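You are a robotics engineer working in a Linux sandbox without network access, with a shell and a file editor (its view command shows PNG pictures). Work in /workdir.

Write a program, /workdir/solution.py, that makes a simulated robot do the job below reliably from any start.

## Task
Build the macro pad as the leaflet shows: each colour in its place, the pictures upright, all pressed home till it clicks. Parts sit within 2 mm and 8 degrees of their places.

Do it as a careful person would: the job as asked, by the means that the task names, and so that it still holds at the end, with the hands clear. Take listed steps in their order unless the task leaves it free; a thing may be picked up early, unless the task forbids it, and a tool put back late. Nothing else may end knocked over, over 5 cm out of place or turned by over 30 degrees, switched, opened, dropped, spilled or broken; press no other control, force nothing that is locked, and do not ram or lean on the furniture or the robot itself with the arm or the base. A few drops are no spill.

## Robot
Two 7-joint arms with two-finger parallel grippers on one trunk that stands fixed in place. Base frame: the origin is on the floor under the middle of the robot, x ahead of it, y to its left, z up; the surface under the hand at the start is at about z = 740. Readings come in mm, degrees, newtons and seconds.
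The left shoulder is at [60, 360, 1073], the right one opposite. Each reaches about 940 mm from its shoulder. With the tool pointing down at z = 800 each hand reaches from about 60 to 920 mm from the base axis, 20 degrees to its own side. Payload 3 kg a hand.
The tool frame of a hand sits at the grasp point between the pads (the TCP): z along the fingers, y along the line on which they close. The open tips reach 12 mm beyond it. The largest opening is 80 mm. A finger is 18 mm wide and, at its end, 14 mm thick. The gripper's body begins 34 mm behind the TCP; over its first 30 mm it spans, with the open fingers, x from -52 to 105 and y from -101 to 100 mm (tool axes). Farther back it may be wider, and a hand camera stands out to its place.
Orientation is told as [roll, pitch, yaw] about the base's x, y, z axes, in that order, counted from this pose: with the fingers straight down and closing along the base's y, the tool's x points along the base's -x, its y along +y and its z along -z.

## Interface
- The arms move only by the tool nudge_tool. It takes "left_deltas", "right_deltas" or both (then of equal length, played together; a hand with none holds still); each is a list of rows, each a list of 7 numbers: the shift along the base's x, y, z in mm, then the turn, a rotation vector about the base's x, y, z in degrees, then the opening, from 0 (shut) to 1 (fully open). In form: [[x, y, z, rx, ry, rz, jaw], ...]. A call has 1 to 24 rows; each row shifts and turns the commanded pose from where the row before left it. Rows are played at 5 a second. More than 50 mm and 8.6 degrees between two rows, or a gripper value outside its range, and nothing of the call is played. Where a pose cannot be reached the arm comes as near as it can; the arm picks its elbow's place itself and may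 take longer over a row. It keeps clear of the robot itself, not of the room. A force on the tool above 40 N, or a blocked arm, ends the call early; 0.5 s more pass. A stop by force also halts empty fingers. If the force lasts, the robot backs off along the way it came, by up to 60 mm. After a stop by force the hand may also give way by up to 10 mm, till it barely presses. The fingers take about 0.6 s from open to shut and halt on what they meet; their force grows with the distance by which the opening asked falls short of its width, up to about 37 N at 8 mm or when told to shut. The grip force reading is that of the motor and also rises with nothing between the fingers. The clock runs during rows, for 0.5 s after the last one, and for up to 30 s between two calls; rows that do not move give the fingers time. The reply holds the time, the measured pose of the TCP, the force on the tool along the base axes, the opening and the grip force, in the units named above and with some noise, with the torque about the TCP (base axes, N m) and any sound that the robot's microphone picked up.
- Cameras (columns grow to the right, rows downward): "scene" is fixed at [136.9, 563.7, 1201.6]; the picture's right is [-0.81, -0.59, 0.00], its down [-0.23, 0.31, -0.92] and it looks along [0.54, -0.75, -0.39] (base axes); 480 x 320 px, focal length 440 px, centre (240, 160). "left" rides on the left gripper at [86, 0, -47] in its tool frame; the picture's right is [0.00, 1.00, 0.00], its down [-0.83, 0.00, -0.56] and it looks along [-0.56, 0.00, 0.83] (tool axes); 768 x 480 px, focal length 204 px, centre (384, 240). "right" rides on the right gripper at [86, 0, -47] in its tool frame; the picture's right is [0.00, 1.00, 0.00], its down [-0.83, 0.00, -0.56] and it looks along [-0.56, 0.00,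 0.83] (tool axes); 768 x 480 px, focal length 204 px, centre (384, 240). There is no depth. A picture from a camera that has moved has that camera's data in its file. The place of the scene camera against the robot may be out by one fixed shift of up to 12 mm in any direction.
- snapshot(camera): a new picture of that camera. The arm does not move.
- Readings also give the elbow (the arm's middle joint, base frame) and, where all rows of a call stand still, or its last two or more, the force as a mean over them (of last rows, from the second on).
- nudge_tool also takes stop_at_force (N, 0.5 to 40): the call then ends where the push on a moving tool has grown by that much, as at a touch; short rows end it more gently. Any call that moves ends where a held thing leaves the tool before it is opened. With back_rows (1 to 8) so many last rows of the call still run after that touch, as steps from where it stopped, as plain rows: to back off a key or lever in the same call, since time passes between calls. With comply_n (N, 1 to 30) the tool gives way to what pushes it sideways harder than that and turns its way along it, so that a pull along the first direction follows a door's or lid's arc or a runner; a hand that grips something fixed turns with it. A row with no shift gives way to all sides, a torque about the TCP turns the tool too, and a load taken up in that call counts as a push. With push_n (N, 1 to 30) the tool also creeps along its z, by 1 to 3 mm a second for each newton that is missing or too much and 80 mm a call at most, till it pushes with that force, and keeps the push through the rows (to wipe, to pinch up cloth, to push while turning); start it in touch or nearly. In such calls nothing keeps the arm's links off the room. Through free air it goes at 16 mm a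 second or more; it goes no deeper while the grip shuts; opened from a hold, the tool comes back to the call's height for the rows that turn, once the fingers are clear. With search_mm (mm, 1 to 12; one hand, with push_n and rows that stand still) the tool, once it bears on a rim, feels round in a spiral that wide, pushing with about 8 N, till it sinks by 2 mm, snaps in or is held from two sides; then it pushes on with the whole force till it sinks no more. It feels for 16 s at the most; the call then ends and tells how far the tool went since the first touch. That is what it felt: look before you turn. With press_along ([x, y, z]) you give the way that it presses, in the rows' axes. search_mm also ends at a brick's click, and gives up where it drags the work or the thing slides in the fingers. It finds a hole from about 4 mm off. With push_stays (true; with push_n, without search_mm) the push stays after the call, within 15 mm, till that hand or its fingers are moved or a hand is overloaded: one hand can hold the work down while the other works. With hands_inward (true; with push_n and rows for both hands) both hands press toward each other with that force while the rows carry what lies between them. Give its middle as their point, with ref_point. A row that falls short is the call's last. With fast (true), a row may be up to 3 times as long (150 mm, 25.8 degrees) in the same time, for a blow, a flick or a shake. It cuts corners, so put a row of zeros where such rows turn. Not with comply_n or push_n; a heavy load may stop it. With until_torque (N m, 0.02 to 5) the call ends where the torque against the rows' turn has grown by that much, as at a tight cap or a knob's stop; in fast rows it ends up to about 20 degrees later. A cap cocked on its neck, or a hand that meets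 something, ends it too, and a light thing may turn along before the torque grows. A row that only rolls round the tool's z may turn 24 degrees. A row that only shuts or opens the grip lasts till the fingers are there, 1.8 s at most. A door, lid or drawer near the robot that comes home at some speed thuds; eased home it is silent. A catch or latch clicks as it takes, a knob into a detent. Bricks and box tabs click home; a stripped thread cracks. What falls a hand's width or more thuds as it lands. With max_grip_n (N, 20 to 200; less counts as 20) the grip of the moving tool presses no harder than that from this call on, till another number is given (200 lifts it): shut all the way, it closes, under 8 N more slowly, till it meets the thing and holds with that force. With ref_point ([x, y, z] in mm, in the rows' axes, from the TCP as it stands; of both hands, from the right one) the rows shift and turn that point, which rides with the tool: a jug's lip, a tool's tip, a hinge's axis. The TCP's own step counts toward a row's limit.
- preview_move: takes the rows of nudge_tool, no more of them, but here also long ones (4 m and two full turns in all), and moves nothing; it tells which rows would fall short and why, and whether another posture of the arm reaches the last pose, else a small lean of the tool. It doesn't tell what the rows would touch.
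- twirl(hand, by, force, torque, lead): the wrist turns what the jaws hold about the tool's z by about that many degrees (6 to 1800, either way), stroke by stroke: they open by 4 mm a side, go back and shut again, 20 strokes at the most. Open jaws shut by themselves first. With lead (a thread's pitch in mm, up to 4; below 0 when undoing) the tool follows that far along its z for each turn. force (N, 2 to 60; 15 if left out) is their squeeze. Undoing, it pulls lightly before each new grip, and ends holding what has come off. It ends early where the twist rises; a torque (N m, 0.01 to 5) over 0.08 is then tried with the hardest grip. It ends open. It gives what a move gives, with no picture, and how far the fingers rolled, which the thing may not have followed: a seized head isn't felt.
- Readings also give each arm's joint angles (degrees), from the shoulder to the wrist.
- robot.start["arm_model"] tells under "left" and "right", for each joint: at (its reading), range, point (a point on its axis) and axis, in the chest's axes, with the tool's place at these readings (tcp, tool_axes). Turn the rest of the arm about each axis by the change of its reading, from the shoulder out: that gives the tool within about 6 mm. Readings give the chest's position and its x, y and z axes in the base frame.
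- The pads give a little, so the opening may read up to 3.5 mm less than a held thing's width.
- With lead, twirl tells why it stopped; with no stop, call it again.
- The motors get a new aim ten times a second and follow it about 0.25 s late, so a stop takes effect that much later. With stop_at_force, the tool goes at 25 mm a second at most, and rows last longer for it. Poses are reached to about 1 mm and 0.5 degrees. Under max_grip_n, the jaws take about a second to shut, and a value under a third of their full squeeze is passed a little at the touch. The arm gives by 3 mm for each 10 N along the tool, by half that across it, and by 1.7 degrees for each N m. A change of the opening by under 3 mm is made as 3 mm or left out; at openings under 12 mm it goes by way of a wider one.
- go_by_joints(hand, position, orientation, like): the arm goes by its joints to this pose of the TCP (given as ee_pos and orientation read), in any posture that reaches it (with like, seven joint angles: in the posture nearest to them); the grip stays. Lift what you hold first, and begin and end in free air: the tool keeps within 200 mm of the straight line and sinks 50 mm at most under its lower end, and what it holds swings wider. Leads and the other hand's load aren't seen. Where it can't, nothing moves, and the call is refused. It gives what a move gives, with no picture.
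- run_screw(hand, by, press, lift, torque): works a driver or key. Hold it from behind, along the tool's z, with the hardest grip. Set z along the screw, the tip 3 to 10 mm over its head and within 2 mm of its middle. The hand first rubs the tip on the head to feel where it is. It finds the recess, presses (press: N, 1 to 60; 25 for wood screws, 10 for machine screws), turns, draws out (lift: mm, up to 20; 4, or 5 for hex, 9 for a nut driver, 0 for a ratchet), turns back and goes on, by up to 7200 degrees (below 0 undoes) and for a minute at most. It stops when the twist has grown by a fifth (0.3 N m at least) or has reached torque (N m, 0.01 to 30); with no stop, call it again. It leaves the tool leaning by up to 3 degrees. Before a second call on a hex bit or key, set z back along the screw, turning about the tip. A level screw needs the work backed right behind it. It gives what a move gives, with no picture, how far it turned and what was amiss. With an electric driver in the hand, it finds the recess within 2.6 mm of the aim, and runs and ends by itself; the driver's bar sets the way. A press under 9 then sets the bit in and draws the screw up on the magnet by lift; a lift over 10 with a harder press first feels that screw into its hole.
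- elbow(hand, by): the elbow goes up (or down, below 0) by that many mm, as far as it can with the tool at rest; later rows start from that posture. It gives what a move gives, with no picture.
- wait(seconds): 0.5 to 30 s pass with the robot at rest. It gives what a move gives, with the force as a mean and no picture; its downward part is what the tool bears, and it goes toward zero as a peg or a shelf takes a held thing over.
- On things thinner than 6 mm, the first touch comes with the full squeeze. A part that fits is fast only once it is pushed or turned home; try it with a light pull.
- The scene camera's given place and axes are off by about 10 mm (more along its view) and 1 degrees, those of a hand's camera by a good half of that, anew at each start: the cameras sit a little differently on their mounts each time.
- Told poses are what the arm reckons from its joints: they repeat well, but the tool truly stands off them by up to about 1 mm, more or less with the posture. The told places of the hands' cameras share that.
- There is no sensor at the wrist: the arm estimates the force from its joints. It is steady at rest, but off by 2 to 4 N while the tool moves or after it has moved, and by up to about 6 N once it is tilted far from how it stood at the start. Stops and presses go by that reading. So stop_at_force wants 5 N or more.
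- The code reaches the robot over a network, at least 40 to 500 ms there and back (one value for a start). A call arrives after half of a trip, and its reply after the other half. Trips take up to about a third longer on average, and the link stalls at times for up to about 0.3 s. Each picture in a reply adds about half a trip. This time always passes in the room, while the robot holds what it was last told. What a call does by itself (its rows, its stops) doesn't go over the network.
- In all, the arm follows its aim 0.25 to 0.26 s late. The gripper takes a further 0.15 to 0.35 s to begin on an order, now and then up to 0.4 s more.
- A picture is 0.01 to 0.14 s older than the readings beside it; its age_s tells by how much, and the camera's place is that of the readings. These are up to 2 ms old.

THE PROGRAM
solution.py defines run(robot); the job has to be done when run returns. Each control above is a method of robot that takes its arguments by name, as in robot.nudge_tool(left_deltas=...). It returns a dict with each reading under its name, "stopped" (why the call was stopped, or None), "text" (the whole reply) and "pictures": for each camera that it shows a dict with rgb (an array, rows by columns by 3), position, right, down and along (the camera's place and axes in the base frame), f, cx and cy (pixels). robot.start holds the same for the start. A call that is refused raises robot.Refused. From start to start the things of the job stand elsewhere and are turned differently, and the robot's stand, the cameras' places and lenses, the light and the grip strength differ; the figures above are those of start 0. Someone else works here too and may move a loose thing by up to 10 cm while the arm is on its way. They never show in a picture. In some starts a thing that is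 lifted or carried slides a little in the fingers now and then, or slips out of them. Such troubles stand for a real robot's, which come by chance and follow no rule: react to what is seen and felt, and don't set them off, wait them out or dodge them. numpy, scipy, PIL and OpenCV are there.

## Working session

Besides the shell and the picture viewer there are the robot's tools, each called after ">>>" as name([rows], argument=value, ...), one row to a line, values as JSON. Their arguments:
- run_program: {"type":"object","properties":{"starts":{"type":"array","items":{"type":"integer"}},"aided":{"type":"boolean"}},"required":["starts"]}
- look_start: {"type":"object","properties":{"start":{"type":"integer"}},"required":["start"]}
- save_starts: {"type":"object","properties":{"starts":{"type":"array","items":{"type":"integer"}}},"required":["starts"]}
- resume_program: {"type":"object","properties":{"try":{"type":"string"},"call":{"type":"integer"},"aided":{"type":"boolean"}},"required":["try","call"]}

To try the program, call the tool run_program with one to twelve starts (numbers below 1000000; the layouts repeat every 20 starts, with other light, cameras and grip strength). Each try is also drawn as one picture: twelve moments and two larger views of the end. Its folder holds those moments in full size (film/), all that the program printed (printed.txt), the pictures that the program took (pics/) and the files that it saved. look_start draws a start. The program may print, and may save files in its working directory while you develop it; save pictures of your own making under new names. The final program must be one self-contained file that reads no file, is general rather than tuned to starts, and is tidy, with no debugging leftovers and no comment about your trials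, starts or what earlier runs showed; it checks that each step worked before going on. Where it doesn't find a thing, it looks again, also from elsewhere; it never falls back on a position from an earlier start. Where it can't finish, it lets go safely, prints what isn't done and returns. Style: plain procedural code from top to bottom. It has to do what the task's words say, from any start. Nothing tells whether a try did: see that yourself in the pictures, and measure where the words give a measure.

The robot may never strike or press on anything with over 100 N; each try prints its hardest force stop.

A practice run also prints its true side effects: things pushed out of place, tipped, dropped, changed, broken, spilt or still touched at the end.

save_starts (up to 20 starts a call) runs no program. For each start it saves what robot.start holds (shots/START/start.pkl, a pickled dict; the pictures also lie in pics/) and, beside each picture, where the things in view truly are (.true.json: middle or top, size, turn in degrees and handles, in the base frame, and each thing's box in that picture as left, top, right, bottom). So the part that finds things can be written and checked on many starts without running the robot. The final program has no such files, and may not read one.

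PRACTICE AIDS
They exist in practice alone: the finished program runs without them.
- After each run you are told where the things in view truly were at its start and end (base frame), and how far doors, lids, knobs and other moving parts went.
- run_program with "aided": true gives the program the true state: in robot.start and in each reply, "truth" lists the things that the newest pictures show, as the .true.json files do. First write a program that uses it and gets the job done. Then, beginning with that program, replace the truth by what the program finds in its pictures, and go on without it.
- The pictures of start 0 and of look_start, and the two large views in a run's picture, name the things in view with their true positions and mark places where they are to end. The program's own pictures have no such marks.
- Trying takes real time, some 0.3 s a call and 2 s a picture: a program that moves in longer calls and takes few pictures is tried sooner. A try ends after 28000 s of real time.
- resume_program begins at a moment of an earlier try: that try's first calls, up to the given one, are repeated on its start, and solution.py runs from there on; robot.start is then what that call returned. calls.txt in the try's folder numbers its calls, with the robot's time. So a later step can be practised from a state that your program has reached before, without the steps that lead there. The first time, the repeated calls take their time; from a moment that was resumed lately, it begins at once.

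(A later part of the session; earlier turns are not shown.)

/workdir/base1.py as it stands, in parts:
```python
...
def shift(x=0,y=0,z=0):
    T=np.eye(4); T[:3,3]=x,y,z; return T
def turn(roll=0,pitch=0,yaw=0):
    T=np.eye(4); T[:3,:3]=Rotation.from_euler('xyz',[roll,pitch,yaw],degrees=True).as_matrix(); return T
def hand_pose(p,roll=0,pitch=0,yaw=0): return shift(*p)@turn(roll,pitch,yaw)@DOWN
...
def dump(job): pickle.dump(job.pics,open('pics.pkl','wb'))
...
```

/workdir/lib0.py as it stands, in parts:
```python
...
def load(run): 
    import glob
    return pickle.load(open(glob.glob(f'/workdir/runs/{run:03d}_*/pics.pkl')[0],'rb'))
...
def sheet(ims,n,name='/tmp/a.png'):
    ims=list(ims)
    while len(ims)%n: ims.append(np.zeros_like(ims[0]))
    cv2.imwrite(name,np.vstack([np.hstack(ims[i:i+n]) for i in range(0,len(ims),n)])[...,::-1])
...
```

>>> run_program(starts=[34,35,36,37,38,39,40,41], aided=true)

```text
start 34: the program ran to its end; ended at 220 s after 167 calls; force stops 0; side effects: none; picture: runs/013_start34/film.png
truly, at the start (base frame, mm): circuit board middle [553.0, 215.0, 775.0], turned -90.0 degrees; switch plate middle [651.0, 215.0, 761.0], turned -90.0 degrees; volume knob middle [713.0, 153.0, 756.0], turned 122.0 degrees; red switch middle [534.0, -107.0, 757.0], turned 13.0 degrees; orange play keycap middle [544.0, -147.0, 753.0], turned 0.0 degrees; yellow switch middle [649.0, 55.0, 757.0], turned 98.0 degrees; teal camera keycap middle [506.0, -12.0, 753.0], turned -131.0 degrees; blue switch middle [697.0, -241.0, 757.0], turned -48.0 degrees; white bell keycap middle [504.0, -49.0, 753.0], turned 156.0 degrees; green switch middle [673.0, -206.0, 760.0], turned -90.0 degrees; red microphone keycap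 middle [477.0, -193.0, 745.0], turned 84.0 degrees; white switch middle [519.0, -232.0, 757.0], turned 121.0 degrees; pink heart keycap middle [499.0, -148.0, 753.0], turned 83.0 degrees; purple switch middle [729.0, -184.0, 749.0], turned -95.0 degrees; black flash keycap middle [481.0, 48.0, 745.0], turned -56.0 degrees; macro pad base middle [580.0, 20.0, 760.0], turned -90.0 degrees
truly, at the end (base frame, mm): circuit board middle [553.0, 215.0, 775.0], turned -90.0 degrees; switch plate middle [651.0, 215.0, 761.0], turned -90.0 degrees; volume knob middle [713.0, 153.0, 756.0], turned 122.0 degrees; red switch middle [534.0, -107.0, 757.0], turned 13.0 degrees; orange play keycap middle [544.0, -147.0, 753.0], turned 0.0 degrees; yellow switch middle [649.0, 55.0, 757.0], turned 98.0 degrees; teal camera keycap middle [506.0, -12.0, 753.0], turned -131.0 degrees; blue switch middle [697.0, -241.0, 757.0], turned -48.0 degrees; white bell keycap middle [504.0, -49.0, 753.0], turned 156.0 degrees; green switch middle [673.0, -206.0, 760.0], turned -90.0 degrees; red microphone keycap middle [477.0, -193.0, 745.0], turned 84.0 degrees; white switch middle [519.0, -232.0, 757.0], turned 121.0 degrees; pink heart keycap middle [499.0, -148.0, 753.0], turned 83.0 degrees; purple switch middle [729.0, -184.0, 749.0], turned -95.0 degrees; black flash keycap middle [481.0, 48.0, 745.0], turned -56.0 degrees

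start 35: the program ran to its end; ended at 192 s after 167 calls; force stops 0; side effects: none; picture: runs/013_start35/film.png
truly, at the start (base frame, mm): circuit board middle [553.0, 215.0, 775.0], turned -90.0 degrees; switch plate middle [651.0, 215.0, 761.0], turned -90.0 degrees; volume knob middle [707.0, 7.0, 756.0], turned 21.0 degrees; red switch middle [486.0, -164.0, 748.0], turned -89.0 degrees; orange play keycap middle [749.0, -233.0, 745.0], turned -146.0 degrees; yellow switch middle [751.0, -48.0, 749.0], turned 90.0 degrees; teal camera keycap middle [483.0, 21.0, 745.0], turned -170.0 degrees; blue switch middle [524.0, 51.0, 757.0], turned 86.0 degrees; white bell keycap middle [539.0, -196.0, 753.0], turned -20.0 degrees; green switch middle [480.0, -223.0, 749.0], turned -101.0 degrees; red microphone keycap middle [575.0, -158.0, 753.0], turned -87.0 degrees; white switch middle [515.0, -111.0, 757.0], turned 93.0 degrees; pink heart keycap middle [651.0, -236.0, 753.0], turned 39.0 degrees; purple switch middle [649.0, 80.0, 757.0], turned 57.0 degrees; black flash keycap middle [502.0, -25.0, 753.0], turned -18.0 degrees; macro pad base middle [580.0, 20.0, 760.0], turned -90.0 degrees
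truly, at the end (base frame, mm): circuit board middle [553.0, 215.0, 775.0], turned -90.0 degrees; switch plate middle [651.0, 215.0, 761.0], turned -90.0 degrees; volume knob middle [707.0, 7.0, 756.0], turned 20.0 degrees; red switch middle [486.0, -164.0, 748.0], turned -89.0 degrees; orange play keycap middle [749.0, -233.0, 745.0], turned -146.0 degrees; yellow switch middle [751.0, -48.0, 749.0], turned 90.0 degrees; teal camera keycap middle [483.0, 21.0, 745.0], turned -170.0 degrees; blue switch middle [524.0, 79.0, 756.0], turned 59.0 degrees; white bell keycap middle [539.0, -196.0, 753.0], turned -20.0 degrees; green switch middle [480.0, -223.0, 749.0], turned -101.0 degrees; red microphone keycap middle [575.0, -158.0, 753.0], turned -87.0 degrees; white switch middle [515.0, -111.0, 757.0], turned 93.0 degrees; pink heart keycap middle [651.0, -236.0, 753.0], turned 39.0 degrees; purple switch middle [649.0, 80.0, 757.0], turned 57.0 degrees; black flash keycap middle [502.0, -25.0, 753.0], turned -18.0 degrees

start 36: the program ran to its end; ended at 216 s after 167 calls; force stops 0; side effects: none; picture: runs/013_start36/film.png
truly, at the start (base frame, mm): circuit board middle [603.0, 215.0, 775.0], turned -90.0 degrees; switch plate middle [701.0, 215.0, 761.0], turned -90.0 degrees; volume knob middle [784.0, 158.0, 751.0], turned 99.0 degrees; red switch middle [652.0, -240.0, 757.0], turned 81.0 degrees; orange play keycap middle [533.0, -44.0, 749.0], turned -150.0 degrees; yellow switch middle [781.0, 89.0, 749.0], turned -55.0 degrees; teal camera keycap middle [804.0, -241.0, 745.0], turned 121.0 degrees; blue switch middle [525.0, 46.0, 749.0], turned 128.0 degrees; white bell keycap middle [537.0, -225.0, 750.0],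 turned 103.0 degrees; green switch middle [601.0, -237.0, 757.0], turned -40.0 degrees; red microphone keycap middle [548.0, -102.0, 753.0], turned -159.0 degrees; white switch middle [644.0, -89.0, 757.0], turned 121.0 degrees; pink heart keycap middle [589.0, -117.0, 753.0], turned 12.0 degrees; purple switch middle [747.0, -64.0, 757.0], turned 85.0 degrees; black flash keycap middle [637.0, 124.0, 753.0], turned 55.0 degrees; macro pad base middle [630.0, 20.0, 760.0], turned -90.0 degrees
truly, at the end (base frame, mm): circuit board middle [603.0, 215.0, 775.0], turned -90.0 degrees; switch plate middle [701.0, 215.0, 761.0], turned -90.0 degrees; volume knob middle [784.0, 158.0, 751.0], turned 99.0 degrees; red switch middle [652.0, -240.0, 757.0], turned 81.0 degrees; orange play keycap middle [533.0, -44.0, 749.0], turned -150.0 degrees; yellow switch middle [781.0, 89.0, 749.0], turned -55.0 degrees; teal camera keycap middle [804.0, -241.0, 745.0], turned 121.0 degrees; blue switch middle [525.0, 46.0, 749.0], turned 128.0 degrees; white bell keycap middle [537.0, -225.0, 750.0], turned 103.0 degrees; green switch middle [601.0, -237.0, 757.0], turned -40.0 degrees; red microphone keycap middle [548.0, -102.0, 753.0], turned -159.0 degrees; white switch middle [644.0, -89.0, 757.0], turned 121.0 degrees; pink heart keycap middle [589.0, -117.0, 753.0], turned 12.0 degrees; purple switch middle [747.0, -64.0, 757.0], turned 85.0 degrees; black flash keycap middle [637.0, 124.0, 753.0], turned 55.0 degrees

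start 37: the program ran to its end; ended at 251 s after 167 calls; force stops 0; side effects: none; picture: runs/013_start37/film.png
truly, at the start (base frame, mm): circuit board middle [603.0, 265.0, 775.0], turned -90.0 degrees; switch plate middle [701.0, 265.0, 761.0], turned -90.0 degrees; volume knob middle [793.0, 231.0, 748.0], turned -176.0 degrees; red switch middle [547.0, -44.0, 757.0], turned -31.0 degrees; orange play keycap middle [597.0, -193.0, 753.0], turned -29.0 degrees; yellow switch middle [689.0, 7.0, 757.0], turned 109.0 degrees; teal camera keycap middle [780.0, -195.0, 745.0], turned 127.0 degrees; blue switch middle [530.0, -133.0, 749.0], turned 156.0 degrees; white bell keycap middle [677.0, -183.0, 753.0], turned 30.0 degrees; green switch middle [525.0, -2.0, 748.0], turned -88.0 degrees; red microphone keycap middle [625.0, -108.0, 753.0], turned -87.0 degrees; white switch middle [569.0, 46.0, 757.0], turned -58.0 degrees; pink heart keycap middle [564.0, 117.0, 753.0], turned -68.0 degrees; purple switch middle [790.0, -3.0, 749.0], turned -83.0 degrees; black flash keycap middle [641.0, -148.0, 753.0], turned 86.0 degrees; macro pad base middle [630.0, 70.0, 760.0], turned -90.0 degrees
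truly, at the end (base frame, mm): circuit board middle [603.0, 265.0, 775.0], turned -90.0 degrees; switch plate middle [701.0, 265.0, 761.0], turned -90.0 degrees; volume knob middle [793.0, 231.0, 748.0], turned -176.0 degrees; red switch middle [547.0, -44.0, 757.0], turned -31.0 degrees; orange play keycap middle [597.0, -193.0, 753.0], turned -29.0 degrees; yellow switch middle [689.0, 7.0, 757.0], turned 109.0 degrees; teal camera keycap middle [780.0, -195.0, 745.0], turned 127.0 degrees; blue switch middle [530.0, -133.0, 749.0], turned 156.0 degrees; white bell keycap middle [677.0, -183.0, 753.0], turned 30.0 degrees; green switch middle [525.0, -2.0, 748.0], turned -88.0 degrees; red microphone keycap middle [625.0, -108.0, 753.0], turned -87.0 degrees; white switch middle [569.0, 46.0, 757.0], turned -58.0 degrees; pink heart keycap middle [564.0, 117.0, 753.0], turned -68.0 degrees; purple switch middle [790.0, -3.0, 749.0], turned -83.0 degrees; black flash keycap middle [641.0, -148.0, 753.0], turned 86.0 degrees

start 38: the program ran to its end; ended at 266 s after 167 calls; force stops 0; side effects: none; picture: runs/013_start38/film.png
truly, at the start (base frame, mm): circuit board middle [603.0, 215.0, 775.0], turned -90.0 degrees; switch plate middle [701.0, 215.0, 761.0], turned -90.0 degrees; volume knob middle [780.0, -167.0, 748.0], turned -18.0 degrees; red switch middle [530.0, -42.0, 749.0], turned -7.0 degrees; orange play keycap middle [694.0, -230.0, 753.0], turned -84.0 degrees; yellow switch middle [755.0, -110.0, 757.0], turned -94.0 degrees; teal camera keycap middle [644.0, 163.0, 753.0], turned 4.0 degrees; blue switch middle [551.0, 34.0, 757.0], turned 141.0 degrees; white bell keycap middle [589.0, -205.0, 753.0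], turned 178.0 degrees; green switch middle [614.0, -152.0, 757.0], turned -19.0 degrees; red microphone keycap middle [536.0, -121.0, 750.0], turned 149.0 degrees; white switch middle [637.0, -118.0, 757.0], turned -84.0 degrees; pink heart keycap middle [533.0, 150.0, 745.0], turned -90.0 degrees; purple switch middle [729.0, 88.0, 757.0], turned 108.0 degrees; black flash keycap middle [532.0, -219.0, 749.0], turned -26.0 degrees; macro pad base middle [630.0, 20.0, 760.0], turned -90.0 degrees
truly, at the end (base frame, mm): circuit board middle [603.0, 215.0, 775.0], turned -90.0 degrees; switch plate middle [701.0, 215.0, 761.0], turned -90.0 degrees; volume knob middle [780.0, -167.0, 748.0], turned -18.0 degrees; red switch middle [530.0, -42.0, 749.0], turned -7.0 degrees; orange play keycap middle [694.0, -230.0, 753.0], turned -84.0 degrees; yellow switch middle [755.0, -110.0, 757.0], turned -94.0 degrees; teal camera keycap middle [644.0, 163.0, 753.0], turned 4.0 degrees; blue switch middle [551.0, 34.0, 757.0], turned 141.0 degrees; white bell keycap middle [589.0, -205.0, 753.0], turned 178.0 degrees; green switch middle [614.0, -152.0, 757.0], turned -19.0 degrees; red microphone keycap middle [536.0, -121.0, 750.0], turned 149.0 degrees; white switch middle [637.0, -118.0, 757.0], turned -84.0 degrees; pink heart keycap middle [533.0, 150.0, 745.0], turned -90.0 degrees; purple switch middle [729.0, 88.0, 757.0], turned 108.0 degrees; black flash keycap middle [532.0, -219.0, 749.0], turned -26.0 degrees

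start 39: the program ran to its end; ended at 235 s after 167 calls; force stops 0; side effects: none; picture: runs/013_start39/film.png
truly, at the start (base frame, mm): circuit board middle [553.0, 215.0, 775.0], turned -90.0 degrees; switch plate middle [651.0, 215.0, 761.0], turned -90.0 degrees; volume knob middle [731.0, -98.0, 751.0], turned -95.0 degrees; red switch middle [538.0, -182.0, 757.0], turned 129.0 degrees; orange play keycap middle [500.0, 42.0, 753.0], turned 136.0 degrees; yellow switch middle [643.0, 67.0, 757.0], turned -64.0 degrees; teal camera keycap middle [563.0, -242.0, 753.0], turned 91.0 degrees; blue switch middle [627.0, -110.0, 760.0], turned -90.0 degrees; white bell keycap middle [476.0, -127.0, 745.0], turned -40.0 degrees; green switch middle [743.0, -237.0, 749.0], turned 28.0 degrees; red microphone keycap middle [481.0, -21.0, 745.0], turned -93.0 degrees; white switch middle [500.0, -57.0, 757.0], turned 68.0 degrees; pink heart keycap middle [527.0, -233.0, 753.0], turned 168.0 degrees; purple switch middle [725.0, 22.0, 749.0], turned 155.0 degrees; black flash keycap middle [488.0, 111.0, 751.0], turned 70.0 degrees; macro pad base middle [580.0, 20.0, 760.0], turned -90.0 degrees
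truly, at the end (base frame, mm): circuit board middle [553.0, 215.0, 775.0], turned -90.0 degrees; switch plate middle [651.0, 215.0, 761.0], turned -90.0 degrees; volume knob middle [731.0, -98.0, 751.0], turned -95.0 degrees; red switch middle [538.0, -182.0, 757.0], turned 129.0 degrees; orange play keycap middle [500.0, 42.0, 753.0], turned 136.0 degrees; yellow switch middle [643.0, 67.0, 757.0], turned -64.0 degrees; teal camera keycap middle [563.0, -242.0, 753.0], turned 91.0 degrees; blue switch middle [627.0, -110.0, 760.0], turned -90.0 degrees; white bell keycap middle [476.0, -127.0, 745.0], turned -40.0 degrees; green switch middle [743.0, -237.0, 749.0], turned 28.0 degrees; red microphone keycap middle [481.0, -21.0, 745.0], turned -93.0 degrees; white switch middle [500.0, -57.0, 757.0], turned 68.0 degrees; pink heart keycap middle [527.0, -233.0, 753.0], turned 168.0 degrees; purple switch middle [725.0, 22.0, 749.0], turned 155.0 degrees; black flash keycap middle [488.0, 111.0, 751.0], turned 70.0 degrees

start 40: the program ran to its end; ended at 185 s after 167 calls; force stops 0; side effects: none; picture: runs/013_start40/film.png
truly, at the start (base frame, mm): circuit board middle [603.0, 165.0, 775.0], turned -90.0 degrees; switch plate middle [701.0, 165.0, 761.0], turned -90.0 degrees; volume knob middle [742.0, -139.0, 756.0], turned -19.0 degrees; red switch middle [563.0, -165.0, 757.0], turned 165.0 degrees; orange play keycap middle [584.0, -202.0, 753.0], turned 4.0 degrees; yellow switch middle [800.0, -29.0, 749.0], turned -85.0 degrees; teal camera keycap middle [642.0, 72.0, 753.0], turned 77.0 degrees; blue switch middle [673.0, -130.0, 757.0], turned -170.0 degrees; white bell keycap middle [797.0, -269.0, 745.0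], turned 103.0 degrees; green switch middle [651.0, -168.0, 756.0], turned -110.0 degrees; red microphone keycap middle [617.0, -292.0, 753.0], turned 161.0 degrees; white switch middle [527.0, -301.0, 748.0], turned -85.0 degrees; pink heart keycap middle [538.0, 4.0, 751.0], turned -56.0 degrees; purple switch middle [782.0, -142.0, 749.0], turned -37.0 degrees; black flash keycap middle [565.0, -127.0, 753.0], turned -10.0 degrees; macro pad base middle [630.0, -30.0, 760.0], turned -90.0 degrees
truly, at the end (base frame, mm): circuit board middle [603.0, 165.0, 775.0], turned -90.0 degrees; switch plate middle [701.0, 165.0, 761.0], turned -90.0 degrees; volume knob middle [742.0, -139.0, 756.0], turned -19.0 degrees; red switch middle [563.0, -165.0, 757.0], turned 165.0 degrees; orange play keycap middle [584.0, -202.0, 753.0], turned 4.0 degrees; yellow switch middle [800.0, -29.0, 749.0], turned -85.0 degrees; teal camera keycap middle [642.0, 72.0, 753.0], turned 77.0 degrees; blue switch middle [673.0, -130.0, 757.0], turned -170.0 degrees; white bell keycap middle [797.0, -269.0, 745.0], turned 103.0 degrees; green switch middle [651.0, -168.0, 756.0], turned -110.0 degrees; red microphone keycap middle [617.0, -292.0, 753.0], turned 161.0 degrees; white switch middle [527.0, -301.0, 748.0], turned -85.0 degrees; pink heart keycap middle [538.0, 4.0, 751.0], turned -56.0 degrees; purple switch middle [782.0, -142.0, 749.0], turned -37.0 degrees; black flash keycap middle [565.0, -127.0, 753.0], turned -10.0 degrees

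start 41: the program ran to its end; ended at 182 s after 167 calls; force stops 0; side effects: none; picture: runs/013_start41/film.png
truly, at the start (base frame, mm): circuit board middle [653.0, 215.0, 775.0], turned -90.0 degrees; switch plate middle [751.0, 215.0, 761.0], turned -90.0 degrees; volume knob middle [827.0, -80.0, 748.0], turned 77.0 degrees; red switch middle [686.0, -114.0, 757.0], turned 61.0 degrees; orange play keycap middle [610.0, -65.0, 753.0], turned -117.0 degrees; yellow switch middle [758.0, -32.0, 757.0], turned 68.0 degrees; teal camera keycap middle [610.0, -106.0, 753.0], turned 148.0 degrees; blue switch middle [580.0, -21.0, 749.0], turned -92.0 degrees; white bell keycap middle [577.0, -149.0, 745.0], turned 62.0 degrees; green switch middle [686.0, -77.0, 757.0], turned 94.0 degrees; red microphone keycap middle [822.0, -226.0, 751.0], turned 58.0 degrees; white switch middle [775.0, -233.0, 757.0], turned -16.0 degrees; pink heart keycap middle [575.0, -232.0, 745.0], turned -104.0 degrees; purple switch middle [752.0, -190.0, 756.0], turned -61.0 degrees; black flash keycap middle [718.0, -239.0, 753.0], turned 25.0 degrees; macro pad base middle [680.0, 20.0, 760.0], turned -90.0 degrees
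truly, at the end (base frame, mm): circuit board middle [653.0, 215.0, 775.0], turned -90.0 degrees; switch plate middle [751.0, 215.0, 761.0], turned -90.0 degrees; volume knob middle [827.0, -80.0, 748.0], turned 77.0 degrees; red switch middle [686.0, -114.0, 757.0], turned 61.0 degrees; orange play keycap middle [610.0, -65.0, 753.0], turned -117.0 degrees; yellow switch middle [758.0, -32.0, 757.0], turned 68.0 degrees; teal camera keycap middle [610.0, -106.0, 753.0], turned 148.0 degrees; blue switch middle [580.0, -21.0, 749.0], turned -92.0 degrees; white bell keycap middle [577.0, -149.0, 745.0], turned 62.0 degrees; green switch middle [686.0, -77.0, 757.0], turned 94.0 degrees; pink heart keycap middle [575.0, -232.0, 745.0], turned -104.0 degrees; purple switch middle [752.0, -190.0, 756.0], turned -61.0 degrees; black flash keycap middle [718.0, -239.0, 753.0], turned 25.0 degrees
```

```bash
df -h /workdir | tail -1
```

```text
/dev/vda        252G  4.4G   77G   6% /
```

```bash
cd /workdir; cat > ds.py <<'E'
import pickle,glob,numpy as np
RUN={s:glob.glob(f'/workdir/runs/01[23]_start{s}')[0] for s in range(22,42)}
def pics(s): return pickle.load(open(RUN[s]+'/pics.pkl','rb'))
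E
python3 - <<'E'
from ds import *
for s in (22,25,28,30,31,35,41):
    P=pics(s); last={}
    for i,p in enumerate(P):
        for t in p['truth']:
            n=t['name']
            if n in last and np.linalg.norm(np.subtract(t['centre'],last[n][1]['centre']))>3:
                print(s,n,last[n][0],last[n][1]['centre'],'->',i,t['centre'],t['tilt'],[ (P[k]['tag'],P[k]['state'][P[k]['hand']+'_ee_pos']) for k in (last[n][0],i)])
            last[n]=(i,t)
    if s==41: print(last['red microphone keycap'],[(i,p['tag']) for i,p in enumerate(P) if 'micro' in p['tag']])
E
```

```text
22 blue switch 5 [645.0, -188.0, 757.0] -> 6 [633.0, -276.0, 756.0] 74 [('cal', [693.6, -35.6, 812.4]), ('cal', [638.4, -141.6, 813.1])]
25 red switch 25 [479.0, -101.0, 749.0] -> 26 [390.0, -64.0, 748.0] 31 [('red switch', [409.2, -145.7, 804.0]), ('red switch', [479.1, -101.0, 802.8])]
28 black flash keycap 32 [543.0, -164.0, 753.0] -> 33 [592.0, -196.0, 753.0] 0 [('white switch', [586.2, -143.9, 803.2]), ('black flash keycap', [472.6, -119.2, 803.2])]
30 orange play keycap 32 [529.0, -156.0, 745.0] -> 33 [495.0, -117.0, 745.0] 0 [('black flash keycap', [563.3, -158.2, 803.6]), ('red switch', [466.5, -151.4, 802.5])]
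31 white bell keycap 42 [564.0, 61.0, 753.0] -> 43 [577.0, 2.0, 753.0] 0 [('cal', [589.9, 94.1, 812.5]), ('cal', [596.4, 7.3, 806.9])]
35 blue switch 14 [524.0, 51.0, 757.0] -> 15 [523.0, 79.0, 756.0] 92 [('survey', [419.5, -270.5, 857.9]), ('macro pad base', [510.3, 65.4, 824.0])]
(80, {'name': 'red microphone keycap', 'centre': [822.0, -226.0, 751.0], 'size': [18.0, 18.0, 11.0], 'yaw': 58.0, 'tilt': 27, 'foot_top_z': [740.0, 761.0]}) [(45, 'red microphone keycap'), (46, 'red microphone keycap'), (47, 'red microphone keycap')]
```

```bash
cd /workdir; cat > cal1.py <<'E'
from ds import *
from base1 import *
import cv2
from scipy.optimize import least_squares
np.set_printoptions(precision=2,suppress=True,linewidth=170)
def told(p):
    T=np.eye(4); T[:3,:3]=np.c_[p['right'],p['down'],p['along']]; T[:3,3]=p['position']; return T
def apply(T,P): return P@T[:3,:3].T+T[:3,3]
def proj(p,C,P):
    q=(P-C[:3,3])@C[:3,:3]; return q[...,:2]/q[...,2:]*p['f']+[p['cx']-.5,p['cy']-.5]
def top(p,C,c,half,s):
    g=np.arange(-half,half+1e-6,1/s)
    Q=np.stack(np.broadcast_arrays(c[0]+g[:,None],c[1]+g[None,:],c[2]),-1)
    return cv2.remap(p['rgb'],proj(p,C,Q).astype(np.float32),None,cv2.INTER_CUBIC).astype(np.float32),Q
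def ring(p,C,c,half,s):
    im,Q=top(p,C,c,half+16,s)
    o=im[...,0]-im[...,2]
    g=np.arange(-16,16+1e-6,1/s); r=np.hypot(g[:,None],g[None,:])
    t=np.clip((1.65-abs(r-11.65))*s+.5,0,1).astype(np.float32)
    R=cv2.matchTemplate(o,t,cv2.TM_CCOEFF_NORMED); i,j=np.unravel_index(R.argmax(),R.shape)
    return Q[i+16*s,j+16*s],R.max()
def corr(x):
    T=np.eye(4);T[:3,3]=x[:3];T[:3,:3]=Rotation.from_rotvec(x[3:6],degrees=True).as_matrix();return T
if __name__=='__main__':
  out={}
  for s in range(22,42):
    P=pics(s); b=[t for t in P[0]['truth'] if t['name']=='macro pad base'][0]['centre']; c0=np.array([b[0],b[1]-46,757.5])
    for h in('right','left'):
        V=[p for p in P if p['hand']==h and p['tag']=='cal']
        A=[p for p in P if p['hand']==h]
        Ts=[hand_pose(p['state'][h+'_ee_pos'],*p['state'][h+'_orientation']) for p in A]
        M=np.vstack([np.c_[T[:3,:3],np.eye(3)[:,:2]] for T in Ts]); y=np.concatenate([p['position']-T[:3,3] for p,T in zip(A,Ts)])
        m=np.linalg.lstsq(M,y,rcond=None)[0]; off=shift(-m[3],-m[4])
        x=np.r_[np.zeros(6),c0]
        for half,sc in((25,2),(2,10)):
            obs=[]
            for p in V:
                C=off@told(p)@corr(x); q,score=ring(p,C,x[6:9],half,sc)
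                if score>.5: obs.append((p,proj(p,C,q),np.linalg.norm(q-C[:3,3])/p['f'],score))
            def res(x): return np.concatenate([(proj(p,off@told(p)@corr(x),x[6:9])-uv)*k for p,uv,k,_ in obs])
            r=least_squares(res,x,loss='soft_l1',f_scale=.3); x=r.x
        print(s,h[0],len(obs),'min score %.2f'%min(o[3] for o in obs),'rms %.2f'%np.sqrt(np.mean(r.fun**2)),x[:6],x[6:9]-c0,m,V[0]['f'])
        out[s,h]=(off,corr(x))
  pickle.dump(out,open('dev/cal.pkl','wb'))
E
python3 cal1.py
```

```text
22 r 10 min score 0.79 rms 0.14 [-4.32 -0.15 -2.37  0.34 -0.02 -0.13] [-0.17  0.48  2.3 ] [ 85.75   0.   -46.96  -0.47  -0.22] 203.7
22 l 10 min score 0.89 rms 0.12 [-2.41 -5.57  8.99  0.12  0.67 -0.13] [0.23 0.52 2.72] [ 85.85  -0.   -47.07  -0.16   1.55] 203.7
23 r 10 min score 0.81 rms 0.17 [-3.54 -0.42  4.48  0.22 -0.08 -0.04] [-0.36 -1.02  2.1 ] [ 85.8   -0.1  -46.89  -0.1   -0.74] 203.7
23 l 10 min score 0.88 rms 0.12 [ 6.33 -4.3  -8.    0.46  0.41 -0.26] [-0.57 -0.51  2.4 ] [ 85.81  -0.03 -47.01  -1.89   0.57] 203.7
24 r 10 min score 0.81 rms 0.11 [ 6.28  0.39 10.16  0.82  0.08 -0.34] [0.22 0.44 2.75] [ 85.72  -0.08 -46.97   0.48  -0.48] 203.7
24 l 10 min score 0.89 rms 0.16 [-0.07  4.49  0.48  0.13  0.72  0.32] [0.07 0.15 2.18] [ 85.81   0.05 -47.08  -1.42  -0.96] 203.7
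25 r 10 min score 0.80 rms 0.09 [ 2.48  1.02  5.59 -0.29  0.42 -0.34] [-0.12  0.13  2.44] [ 85.82  -0.01 -46.91  -0.7   -0.19] 203.7
25 l 10 min score 0.89 rms 0.14 [-2.94 -1.06  4.71 -0.26  0.72 -0.46] [-0.58 -0.2   2.08] [ 85.72  -0.04 -46.99   0.13   1.79] 203.7
26 r 10 min score 0.80 rms 0.09 [-3.59 -4.14  8.4  -0.43  0.22 -0.12] [0.25 0.04 2.06] [ 85.69   0.05 -46.89   0.7   -0.34] 203.7
26 l 10 min score 0.87 rms 0.10 [-2.    3.07  7.49  0.27  0.03  0.03] [0.3  0.96 2.98] [ 85.85   0.01 -47.01  -1.43  -1.45] 203.7
27 r 10 min score 0.78 rms 0.10 [-4.73 -2.55 -2.38  0.41 -0.35  0.18] [-0.87  1.21  1.97] [ 85.84  -0.04 -46.86  -0.7   -0.36] 203.7
27 l 10 min score 0.88 rms 0.11 [-3.54  4.46 12.71  0.08 -0.17  0.31] [0.11 0.15 2.26] [ 85.71   0.14 -47.01  -0.2    2.05] 203.7
28 r 10 min score 0.82 rms 0.10 [ 5.9   4.6  -5.24  0.21 -0.98  0.19] [ 0.19 -0.01  2.36] [ 85.84  -0.04 -46.89  -0.72   0.15] 203.7
28 l 10 min score 0.88 rms 0.15 [11.56  0.43  1.75 -0.4  -0.4   0.  ] [ 0.88 -0.37  3.15] [ 85.79   0.02 -47.02   0.94   1.77] 203.7
29 r 10 min score 0.80 rms 0.18 [ 6.93 -0.78  9.38 -0.19  0.22  0.52] [ 1.17 -0.86  2.87] [ 85.86   0.02 -47.01   0.21   0.48] 203.7
29 l 10 min score 0.86 rms 0.18 [ 1.94 -2.66  2.39  0.42 -0.96  0.2 ] [0.72 0.71 2.47] [ 85.83   0.07 -47.1    0.94  -1.01] 203.7
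30 r 10 min score 0.80 rms 0.10 [ -2.45   2.31 -11.25   0.65   0.97  -0.17] [0.11 1.32 2.91] [ 85.78   0.05 -47.01  -0.06   0.49] 203.7
30 l 10 min score 0.85 rms 0.07 [  1.53   1.07 -15.34   0.31   0.26   0.18] [-0.08  0.12  2.75] [ 85.21   0.02 -46.3    1.36  -0.21] 203.7
31 r 10 min score 0.83 rms 0.09 [-2.73 -1.66  1.82 -0.24 -0.21  0.09] [0.06 0.35 2.4 ] [ 85.75   0.01 -46.92  -0.11   0.48] 203.7
31 l 10 min score 0.88 rms 0.13 [ 0.87  5.46  2.36  0.4  -0.34  0.03] [-0.16  0.51  2.35] [ 85.76   0.   -47.06   1.52  -0.13] 203.7
32 r 10 min score 0.83 rms 0.07 [ 2.41  9.07  1.   -0.35  0.3   0.09] [-0.64  0.79  1.98] [ 87.43   0.05 -45.86   0.04   0.48] 203.7
32 l 10 min score 0.87 rms 0.14 [  5.15  -7.67 -15.21  -0.09  -0.4    0.71] [-0.13 -0.46  2.55] [ 85.08   0.06 -46.02   1.37  -0.37] 203.7
33 r 10 min score 0.82 rms 0.13 [-1.95  0.28 -3.01 -0.   -0.14 -0.17] [-0.08  0.23  2.39] [ 85.8   -0.05 -46.97   0.18  -0.56] 203.7
33 l 2 min score 0.70 rms 0.00 [ 0.43  0.2   0.15 -0.67  1.35  0.4 ] [ 1.27 -0.55  0.55] [ 85.77   0.   -47.03  -1.55  -0.23] 203.7
34 r 10 min score 0.79 rms 0.12 [-1.73 -9.37  4.19  0.22  0.17  0.12] [-0.32  0.94  2.27] [ 85.75   0.03 -46.9    0.47  -0.53] 203.7
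34 l 10 min score 0.88 rms 0.12 [-2.28 -4.45 -9.42 -0.27 -0.32  0.31] [0.01 0.05 2.62] [ 85.79   0.06 -47.05  -1.58  -0.69] 203.7
35 r 10 min score 0.80 rms 0.12 [-1.85 -1.37  0.06 -0.28  0.2  -0.11] [ 0.18 -0.07  2.8 ] [ 85.8   -0.05 -46.95  -0.65   0.03] 203.7
35 l 10 min score 0.89 rms 0.06 [ 1.19  5.37 -0.8  -0.39 -0.04  0.72] [ 0.17 -0.15  2.45] [ 85.82   0.02 -47.1    0.58   1.63] 203.7
36 r 10 min score 0.81 rms 0.13 [ 0.44 -0.1   6.61  0.32  0.24  0.42] [0.03 0.22 3.28] [ 85.84  -0.06 -46.98  -0.62  -0.05] 203.7
36 l 10 min score 0.89 rms 0.15 [ 3.6   3.62 -9.36  0.38 -0.22  0.19] [-0.55  0.57  2.15] [ 85.83   0.02 -47.1    0.14   1.61] 203.7
37 r 10 min score 0.81 rms 0.14 [ 2.21  0.86 -6.57  0.6  -0.3   0.3 ] [-0.12 -0.23  2.15] [ 85.84  -0.08 -46.88  -0.36  -0.63] 203.7
37 l 10 min score 0.86 rms 0.11 [-0.19 -3.86  7.8  -0.58 -0.75  0.32] [-0.28  0.23  2.43] [ 85.8   -0.01 -47.08  -1.34   1.29] 203.7
38 r 10 min score 0.79 rms 0.11 [ 2.87 -1.84 -6.82 -0.44  0.09 -0.21] [-0.21  0.29  1.89] [ 85.81   0.02 -46.89   0.37  -0.49] 203.7
38 l 10 min score 0.87 rms 0.08 [-3.86  0.41 -1.78  0.02 -0.18 -0.27] [-0.05  0.31  2.48] [ 85.87  -0.01 -47.04  -1.67  -0.94] 203.7
39 r 10 min score 0.84 rms 0.16 [-1.19  5.08 -5.95 -0.13 -0.32 -0.46] [ 0.4  -0.21  1.94] [ 85.82  -0.07 -46.8   -0.78   0.18] 203.7
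39 l 10 min score 0.86 rms 0.12 [-0.29 -2.24  0.45  0.29  0.06 -0.84] [-0.33  0.43  1.77] [ 85.72   0.03 -46.99   1.06   1.86] 203.7
40 r 10 min score 0.82 rms 0.14 [-6.62  4.12 -3.72 -0.06 -0.2  -0.24] [-0.29  0.36  2.2 ] [ 85.86   0.01 -46.99  -0.53  -0.29] 203.7
40 l 10 min score 0.90 rms 0.12 [-1.46 -0.57  7.8  -0.   -0.33  0.44] [0.07 0.33 2.53] [ 85.78   0.03 -47.13  -0.52   1.38] 203.7
41 r 10 min score 0.81 rms 0.10 [-2.85  0.79  7.47 -0.34 -0.3  -0.14] [-0.37 -0.52  2.48] [ 85.81  -0.   -46.84   0.07  -0.7 ] 203.7
41 l 10 min score 0.88 rms 0.14 [-4.94  7.96  6.11  0.26  0.15  0.1 ] [-0.26 -0.21  2.42] [ 86.52  -0.07 -46.51  -1.98   0.21] 203.7
```

```bash
cd /workdir; python3 - <<'E'
from ds import *
from lib0 import sheet
import cv2
ims=[]
for s,h in((33,'left'),(32,'left'),(30,'left')):
    V=[p for p in pics(s) if p['hand']==h and p['tag']=='cal']
    ims+=[cv2.resize(V[i]['rgb'],None,fx=.6,fy=.6,interpolation=cv2.INTER_AREA) for i in (0,2,5,8)]
sheet(ims,4)
E
```

```text
(no output)
```

View /tmp/a.png

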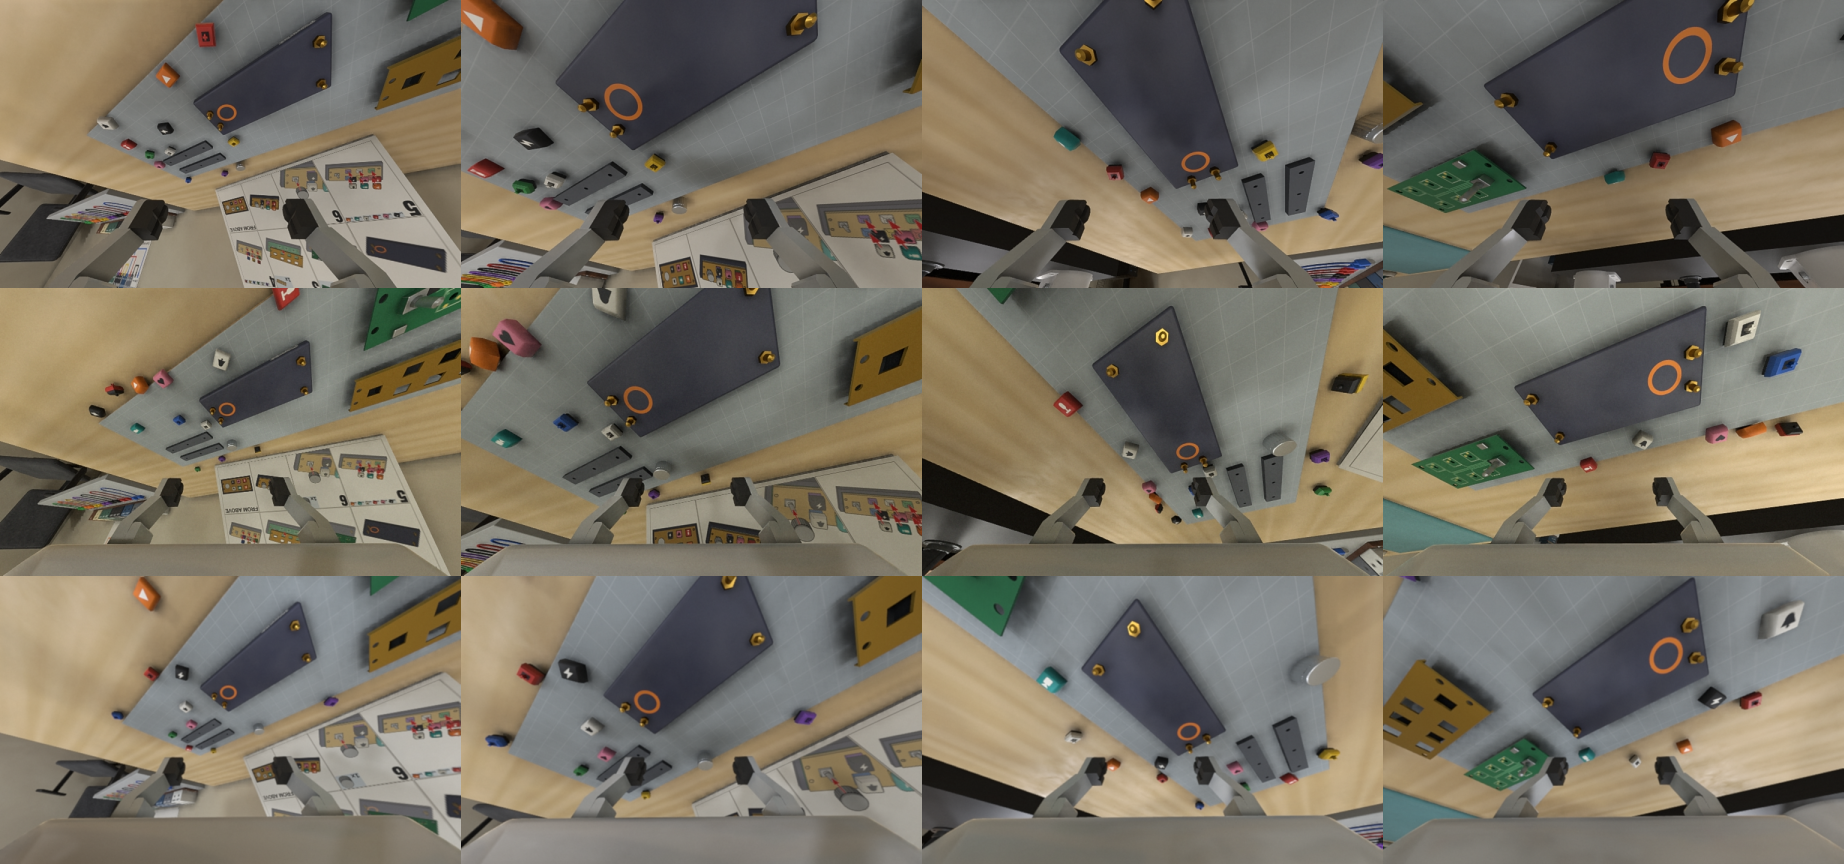

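```bash
cd /workdir; python3 - <<'E'
import re
s=open('cal1.py').read()
s=s.replace('''def ring(p,C,c,half,s):
    im,Q=top(p,C,c,half+16,s)
    o=im[...,0]-im[...,2]
    g=np.arange(-16,16+1e-6,1/s); r=np.hypot(g[:,None],g[None,:])
    t=np.clip((1.65-abs(r-11.65))*s+.5,0,1).astype(np.float32)
    R=cv2.matchTemplate(o,t,cv2.TM_CCOEFF_NORMED); i,j=np.unravel_index(R.argmax(),R.shape)
    return Q[i+16*s,j+16*s],R.max()''','''def ring(p,C,c,half,s,sizes=(1,)):
    best=(None,-1)
    im,Q=top(p,C,c,half+20,s)
    o=im[...,0]-im[...,2]
    for k in sizes:
        n=int(15*k*s); g=np.arange(-n,n+1)/s; r=np.hypot(g[:,None],g[None,:])
        t=np.clip((1.5*k-abs(r-11.65*k))*s+.5,0,1).astype(np.float32)
        R=cv2.matchTemplate(o,t,cv2.TM_CCOEFF_NORMED); i,j=np.unravel_index(R.argmax(),R.shape)
        if R.max()>best[1]: best=Q[i+n,j+n],R.max()
    return best''')
s=s.replace("for half,sc in((25,2),(2,10)):","for half,sc,sizes in((35,2,1.07**np.arange(-4,6)),(1,10,(1,))):").replace("half,sc)\n","half,sc,sizes)\n").replace('757.5','760')
open('cal1.py','w').write(s)
E
python3 cal1.py | grep -E "^(33|30|22)"
cat >> ds.py <<'E'
import cv2
from base1 import shift,turn,hand_pose
def views(s):
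    from cal1 import told
    cal=pickle.load(open('/workdir/dev/cal.pkl','rb')); P=pics(s)
    for p in P:
        off,c=cal[s,p['hand']]; p['pose']=off@told(p)@c
        p['position']=p['pose'][:3,3]; p['right'],p['down'],p['along']=p['pose'][:3,:3].T
        p['T']={t['name']:t for t in p['truth']}
    return P
E
python3 - <<'E'
from ds import *
from lib0 import *
# mean top faces of the caps, and top views of the big things
acc={}
def face(p,T,half,s,hy=None):
    hy=hy or half
    gx=(np.arange(int(2*half*s))+.5)/s-half; gy=hy-(np.arange(int(2*hy*s))+.5)/s
    Q=T[:3,3]+gx[None,:,None]*T[:3,0]+gy[:,None,None]*T[:3,1]
    uv=(proj(p,Q)-.5).astype(np.float32); return cv2.remap(p['rgb'],uv,None,cv2.INTER_CUBIC).astype(np.float32)
for s in range(22,42):
    P=views(s); seen={}
    for p in P:
        t=p['T'].get(p['tag'])
        seen[p['tag']]=seen.get(p['tag'],0)+1
        if t and 'keycap' in p['tag'] and t['tilt']==0 and seen[p['tag']]<3:
            T=shift(*t['centre'][:2],t['foot_top_z'][1])@turn(yaw=t['yaw'])
            acc.setdefault(p['tag'],[]).append(face(p,T,12,12))
ims=[];out={}
for n,L in acc.items():
    ref=np.mean(L,0)
    for it in range(3):
        A=[]
        for im in L:
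            W=np.eye(2,3,dtype=np.float32); m=np.zeros(im.shape[:2],np.uint8); m[55:-55,55:-55]=1
            try:
                _,W=cv2.findTransformECC(ref.mean(2),im.mean(2),W,cv2.MOTION_TRANSLATION,(3,50,1e-5),m,5)
                A.append(cv2.warpAffine(im,W,im.shape[:2],flags=cv2.INTER_LINEAR|cv2.WARP_INVERSE_MAP))
            except cv2.error: pass
        ref=np.mean(A,0)
    out[n]=ref; print(n,len(A))
    im=cv2.resize(np.clip(ref*1.3,0,255).astype(np.uint8),None,fx=2,fy=2,interpolation=cv2.INTER_CUBIC)
    for k in range(-10,11,2):
        c=288+k*24
        for d in range(-10,11,2): cv2.circle(im,(c,288+d*24),1,(0,0,255) if k and d else (255,255,0),-1)
    ims.append(im)
sheet(ims,3); pickle.dump(out,open('dev/faces.pkl','wb'))
E
```

```text
22 r 10 min score 0.77 rms 0.12 [-4.35 -0.12 -2.35  0.36 -0.02 -0.14] [-0.16  0.45 -0.24] [ 85.75   0.   -46.96  -0.47  -0.22] 203.7
22 l 10 min score 0.89 rms 0.12 [-2.33 -5.55  9.07  0.14  0.65 -0.13] [0.23 0.48 0.14] [ 85.85  -0.   -47.07  -0.16   1.55] 203.7
30 r 10 min score 0.79 rms 0.11 [ -2.32   2.24 -11.17   0.63   0.93  -0.19] [0.13 1.3  0.36] [ 85.78   0.05 -47.01  -0.06   0.49] 203.7
30 l 10 min score 0.82 rms 0.08 [  1.5    0.99 -15.35   0.28   0.26   0.15] [-0.11  0.13  0.24] [ 85.21   0.02 -46.3    1.36  -0.21] 203.7
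33 r 10 min score 0.81 rms 0.14 [-1.89  0.24 -2.9   0.02 -0.18 -0.18] [-0.05  0.22 -0.28] [ 85.8   -0.05 -46.97   0.18  -0.56] 203.7
33 l 10 min score 0.88 rms 0.10 [ 3.75 -3.81 15.59 -0.6   0.06  0.41] [-0.34 -0.14 -0.33] [ 85.77   0.   -47.03  -1.55  -0.23] 203.7
pink heart keycap 36
orange play keycap 36
black flash keycap 32
white bell keycap 36
red microphone keycap 34
teal camera keycap 36
```

View /tmp/a.png

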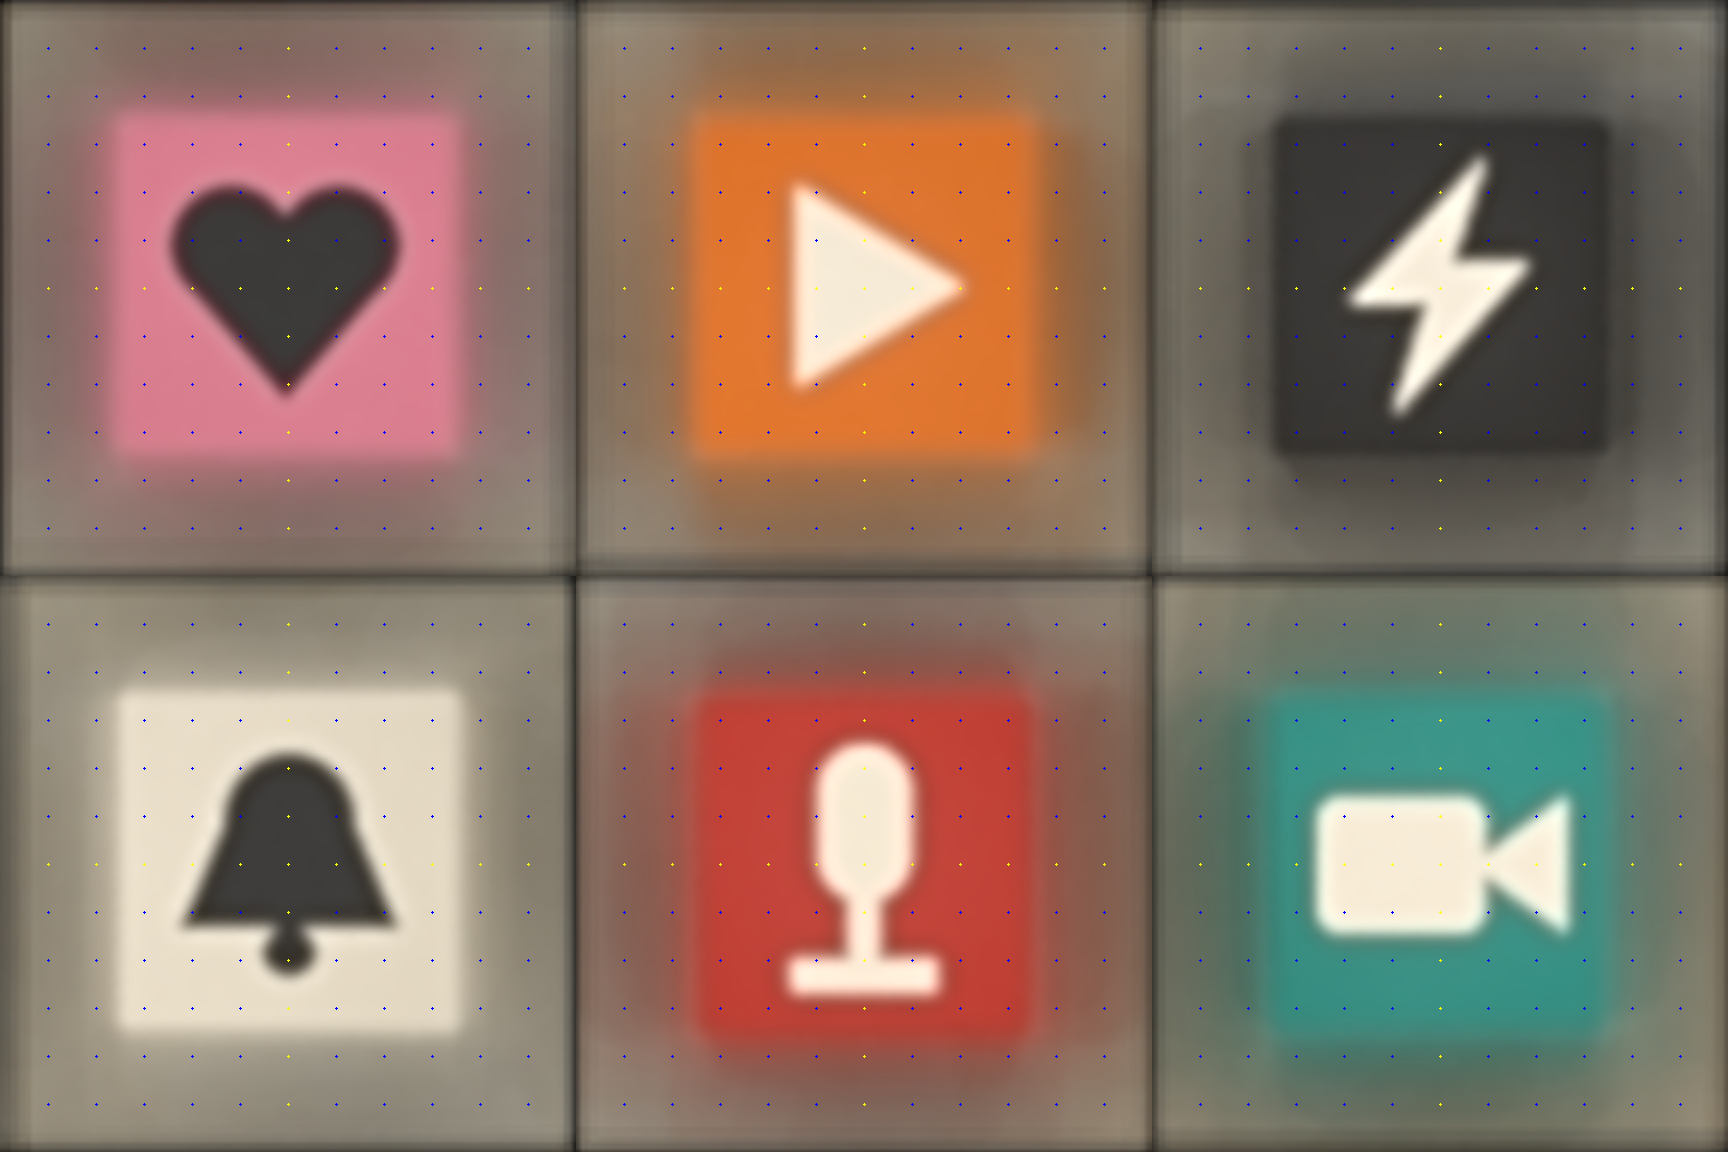

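```bash
cd /workdir; python3 - <<'E'
from lib0 import *
F=pickle.load(open('dev/faces.pkl','rb'))
a=F['black flash keycap'].mean(2).astype(np.float32); b=a[::-1,::-1].copy()
W=np.eye(2,3,dtype=np.float32); m=np.zeros(a.shape,np.uint8); m[70:-70,85:-85]=1
_,W=cv2.findTransformECC(a,b,W,cv2.MOTION_TRANSLATION,(3,50,1e-6),m,1); print(W[:,2]/12)
b=cv2.warpAffine(b,W,a.shape,flags=cv2.INTER_LINEAR|cv2.WARP_INVERSE_MAP)
d=np.clip(128+(a-b)*3,0,255)
sheet([cv2.resize(np.dstack([x]*3).astype(np.uint8),None,fx=1.6,fy=1.6) for x in (a,b,d)],3)
for n,im in F.items():
    g=im.mean(2); c=g[62:-62,62:-62]; lo,hi=np.percentile(c,[8,92])
    mask=(g>(lo+hi)/2) if n.split()[1] not in('heart','bell') else g<(lo+hi)/2
    mask[:66]=0;mask[-66:]=0;mask[:,:66]=0;mask[:,-66:]=0
    cs,_=cv2.findContours(mask.astype(np.uint8),cv2.RETR_EXTERNAL,cv2.CHAIN_APPROX_NONE)
    for c in cs:
        q=cv2.approxPolyDP(c,2.2,True)[:,0]; print(n,[(round((u+.5)/12-12,1),round(12-(v+.5)/12,1)) for u,v in q.tolist()])
E
```

```text
[-0.00507251  0.3765088 ]
pink heart keycap [(-3.3, 4.0), (-4.3, 3.3), (-4.7, 2.5), (-4.6, 0.8), (-0.0, -4.4), (4.3, 0.5), (4.6, 1.5), (4.4, 2.8), (3.6, 3.7), (2.4, 4.2), (1.0, 4.0), (0.0, 3.1), (-1.7, 4.1)]
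orange play keycap [(-2.7, 4.1), (-2.9, -3.8), (-2.4, -4.0), (3.5, -0.5), (4.0, 0.2), (-2.0, 4.0)]
black flash keycap [(1.7, 5.2), (0.9, 4.6), (-3.6, -0.3), (-3.1, -0.8), (-0.8, -0.9), (-1.9, -4.6), (-1.7, -5.0), (3.5, 0.7), (3.5, 1.0), (3.2, 1.2), (1.0, 1.1), (0.7, 1.5), (1.8, 4.6)]
white bell keycap [(-0.4, 4.5), (-1.4, 4.1), (-2.1, 3.4), (-4.2, -2.5), (-0.9, -2.5), (-0.6, -2.8), (-1.0, -3.5), (-0.8, -4.2), (-0.3, -4.5), (0.5, -4.5), (1.0, -4.0), (0.7, -2.9), (1.0, -2.5), (4.0, -2.6), (4.3, -2.5), (4.3, -2.0), (2.8, 1.4), (2.2, 3.5), (1.0, 4.4)]
red microphone keycap [(-0.8, 4.9), (-1.5, 4.3), (-1.9, 3.6), (-2.0, 0.1), (-1.5, -0.9), (-0.7, -1.6), (-0.7, -3.7), (-1.1, -4.0), (-2.9, -4.0), (-3.1, -4.4), (-3.0, -5.1), (-2.8, -5.4), (2.8, -5.4), (3.1, -5.0), (2.9, -4.0), (1.1, -4.0), (0.7, -3.7), (0.7, -1.7), (1.7, -0.7), (2.0, 0.2), (1.9, 3.8), (0.9, 4.9)]
teal camera keycap [(-5.0, 2.2), (-5.1, -2.1), (-4.4, -2.9), (1.2, -2.9), (1.9, -2.2), (1.9, -1.1), (2.1, -0.8), (5.0, -2.7), (5.4, -2.4), (5.2, 2.6), (4.7, 2.5), (2.3, 0.7), (2.0, 0.9), (1.8, 2.3), (1.1, 2.8), (-4.4, 2.8)]
```

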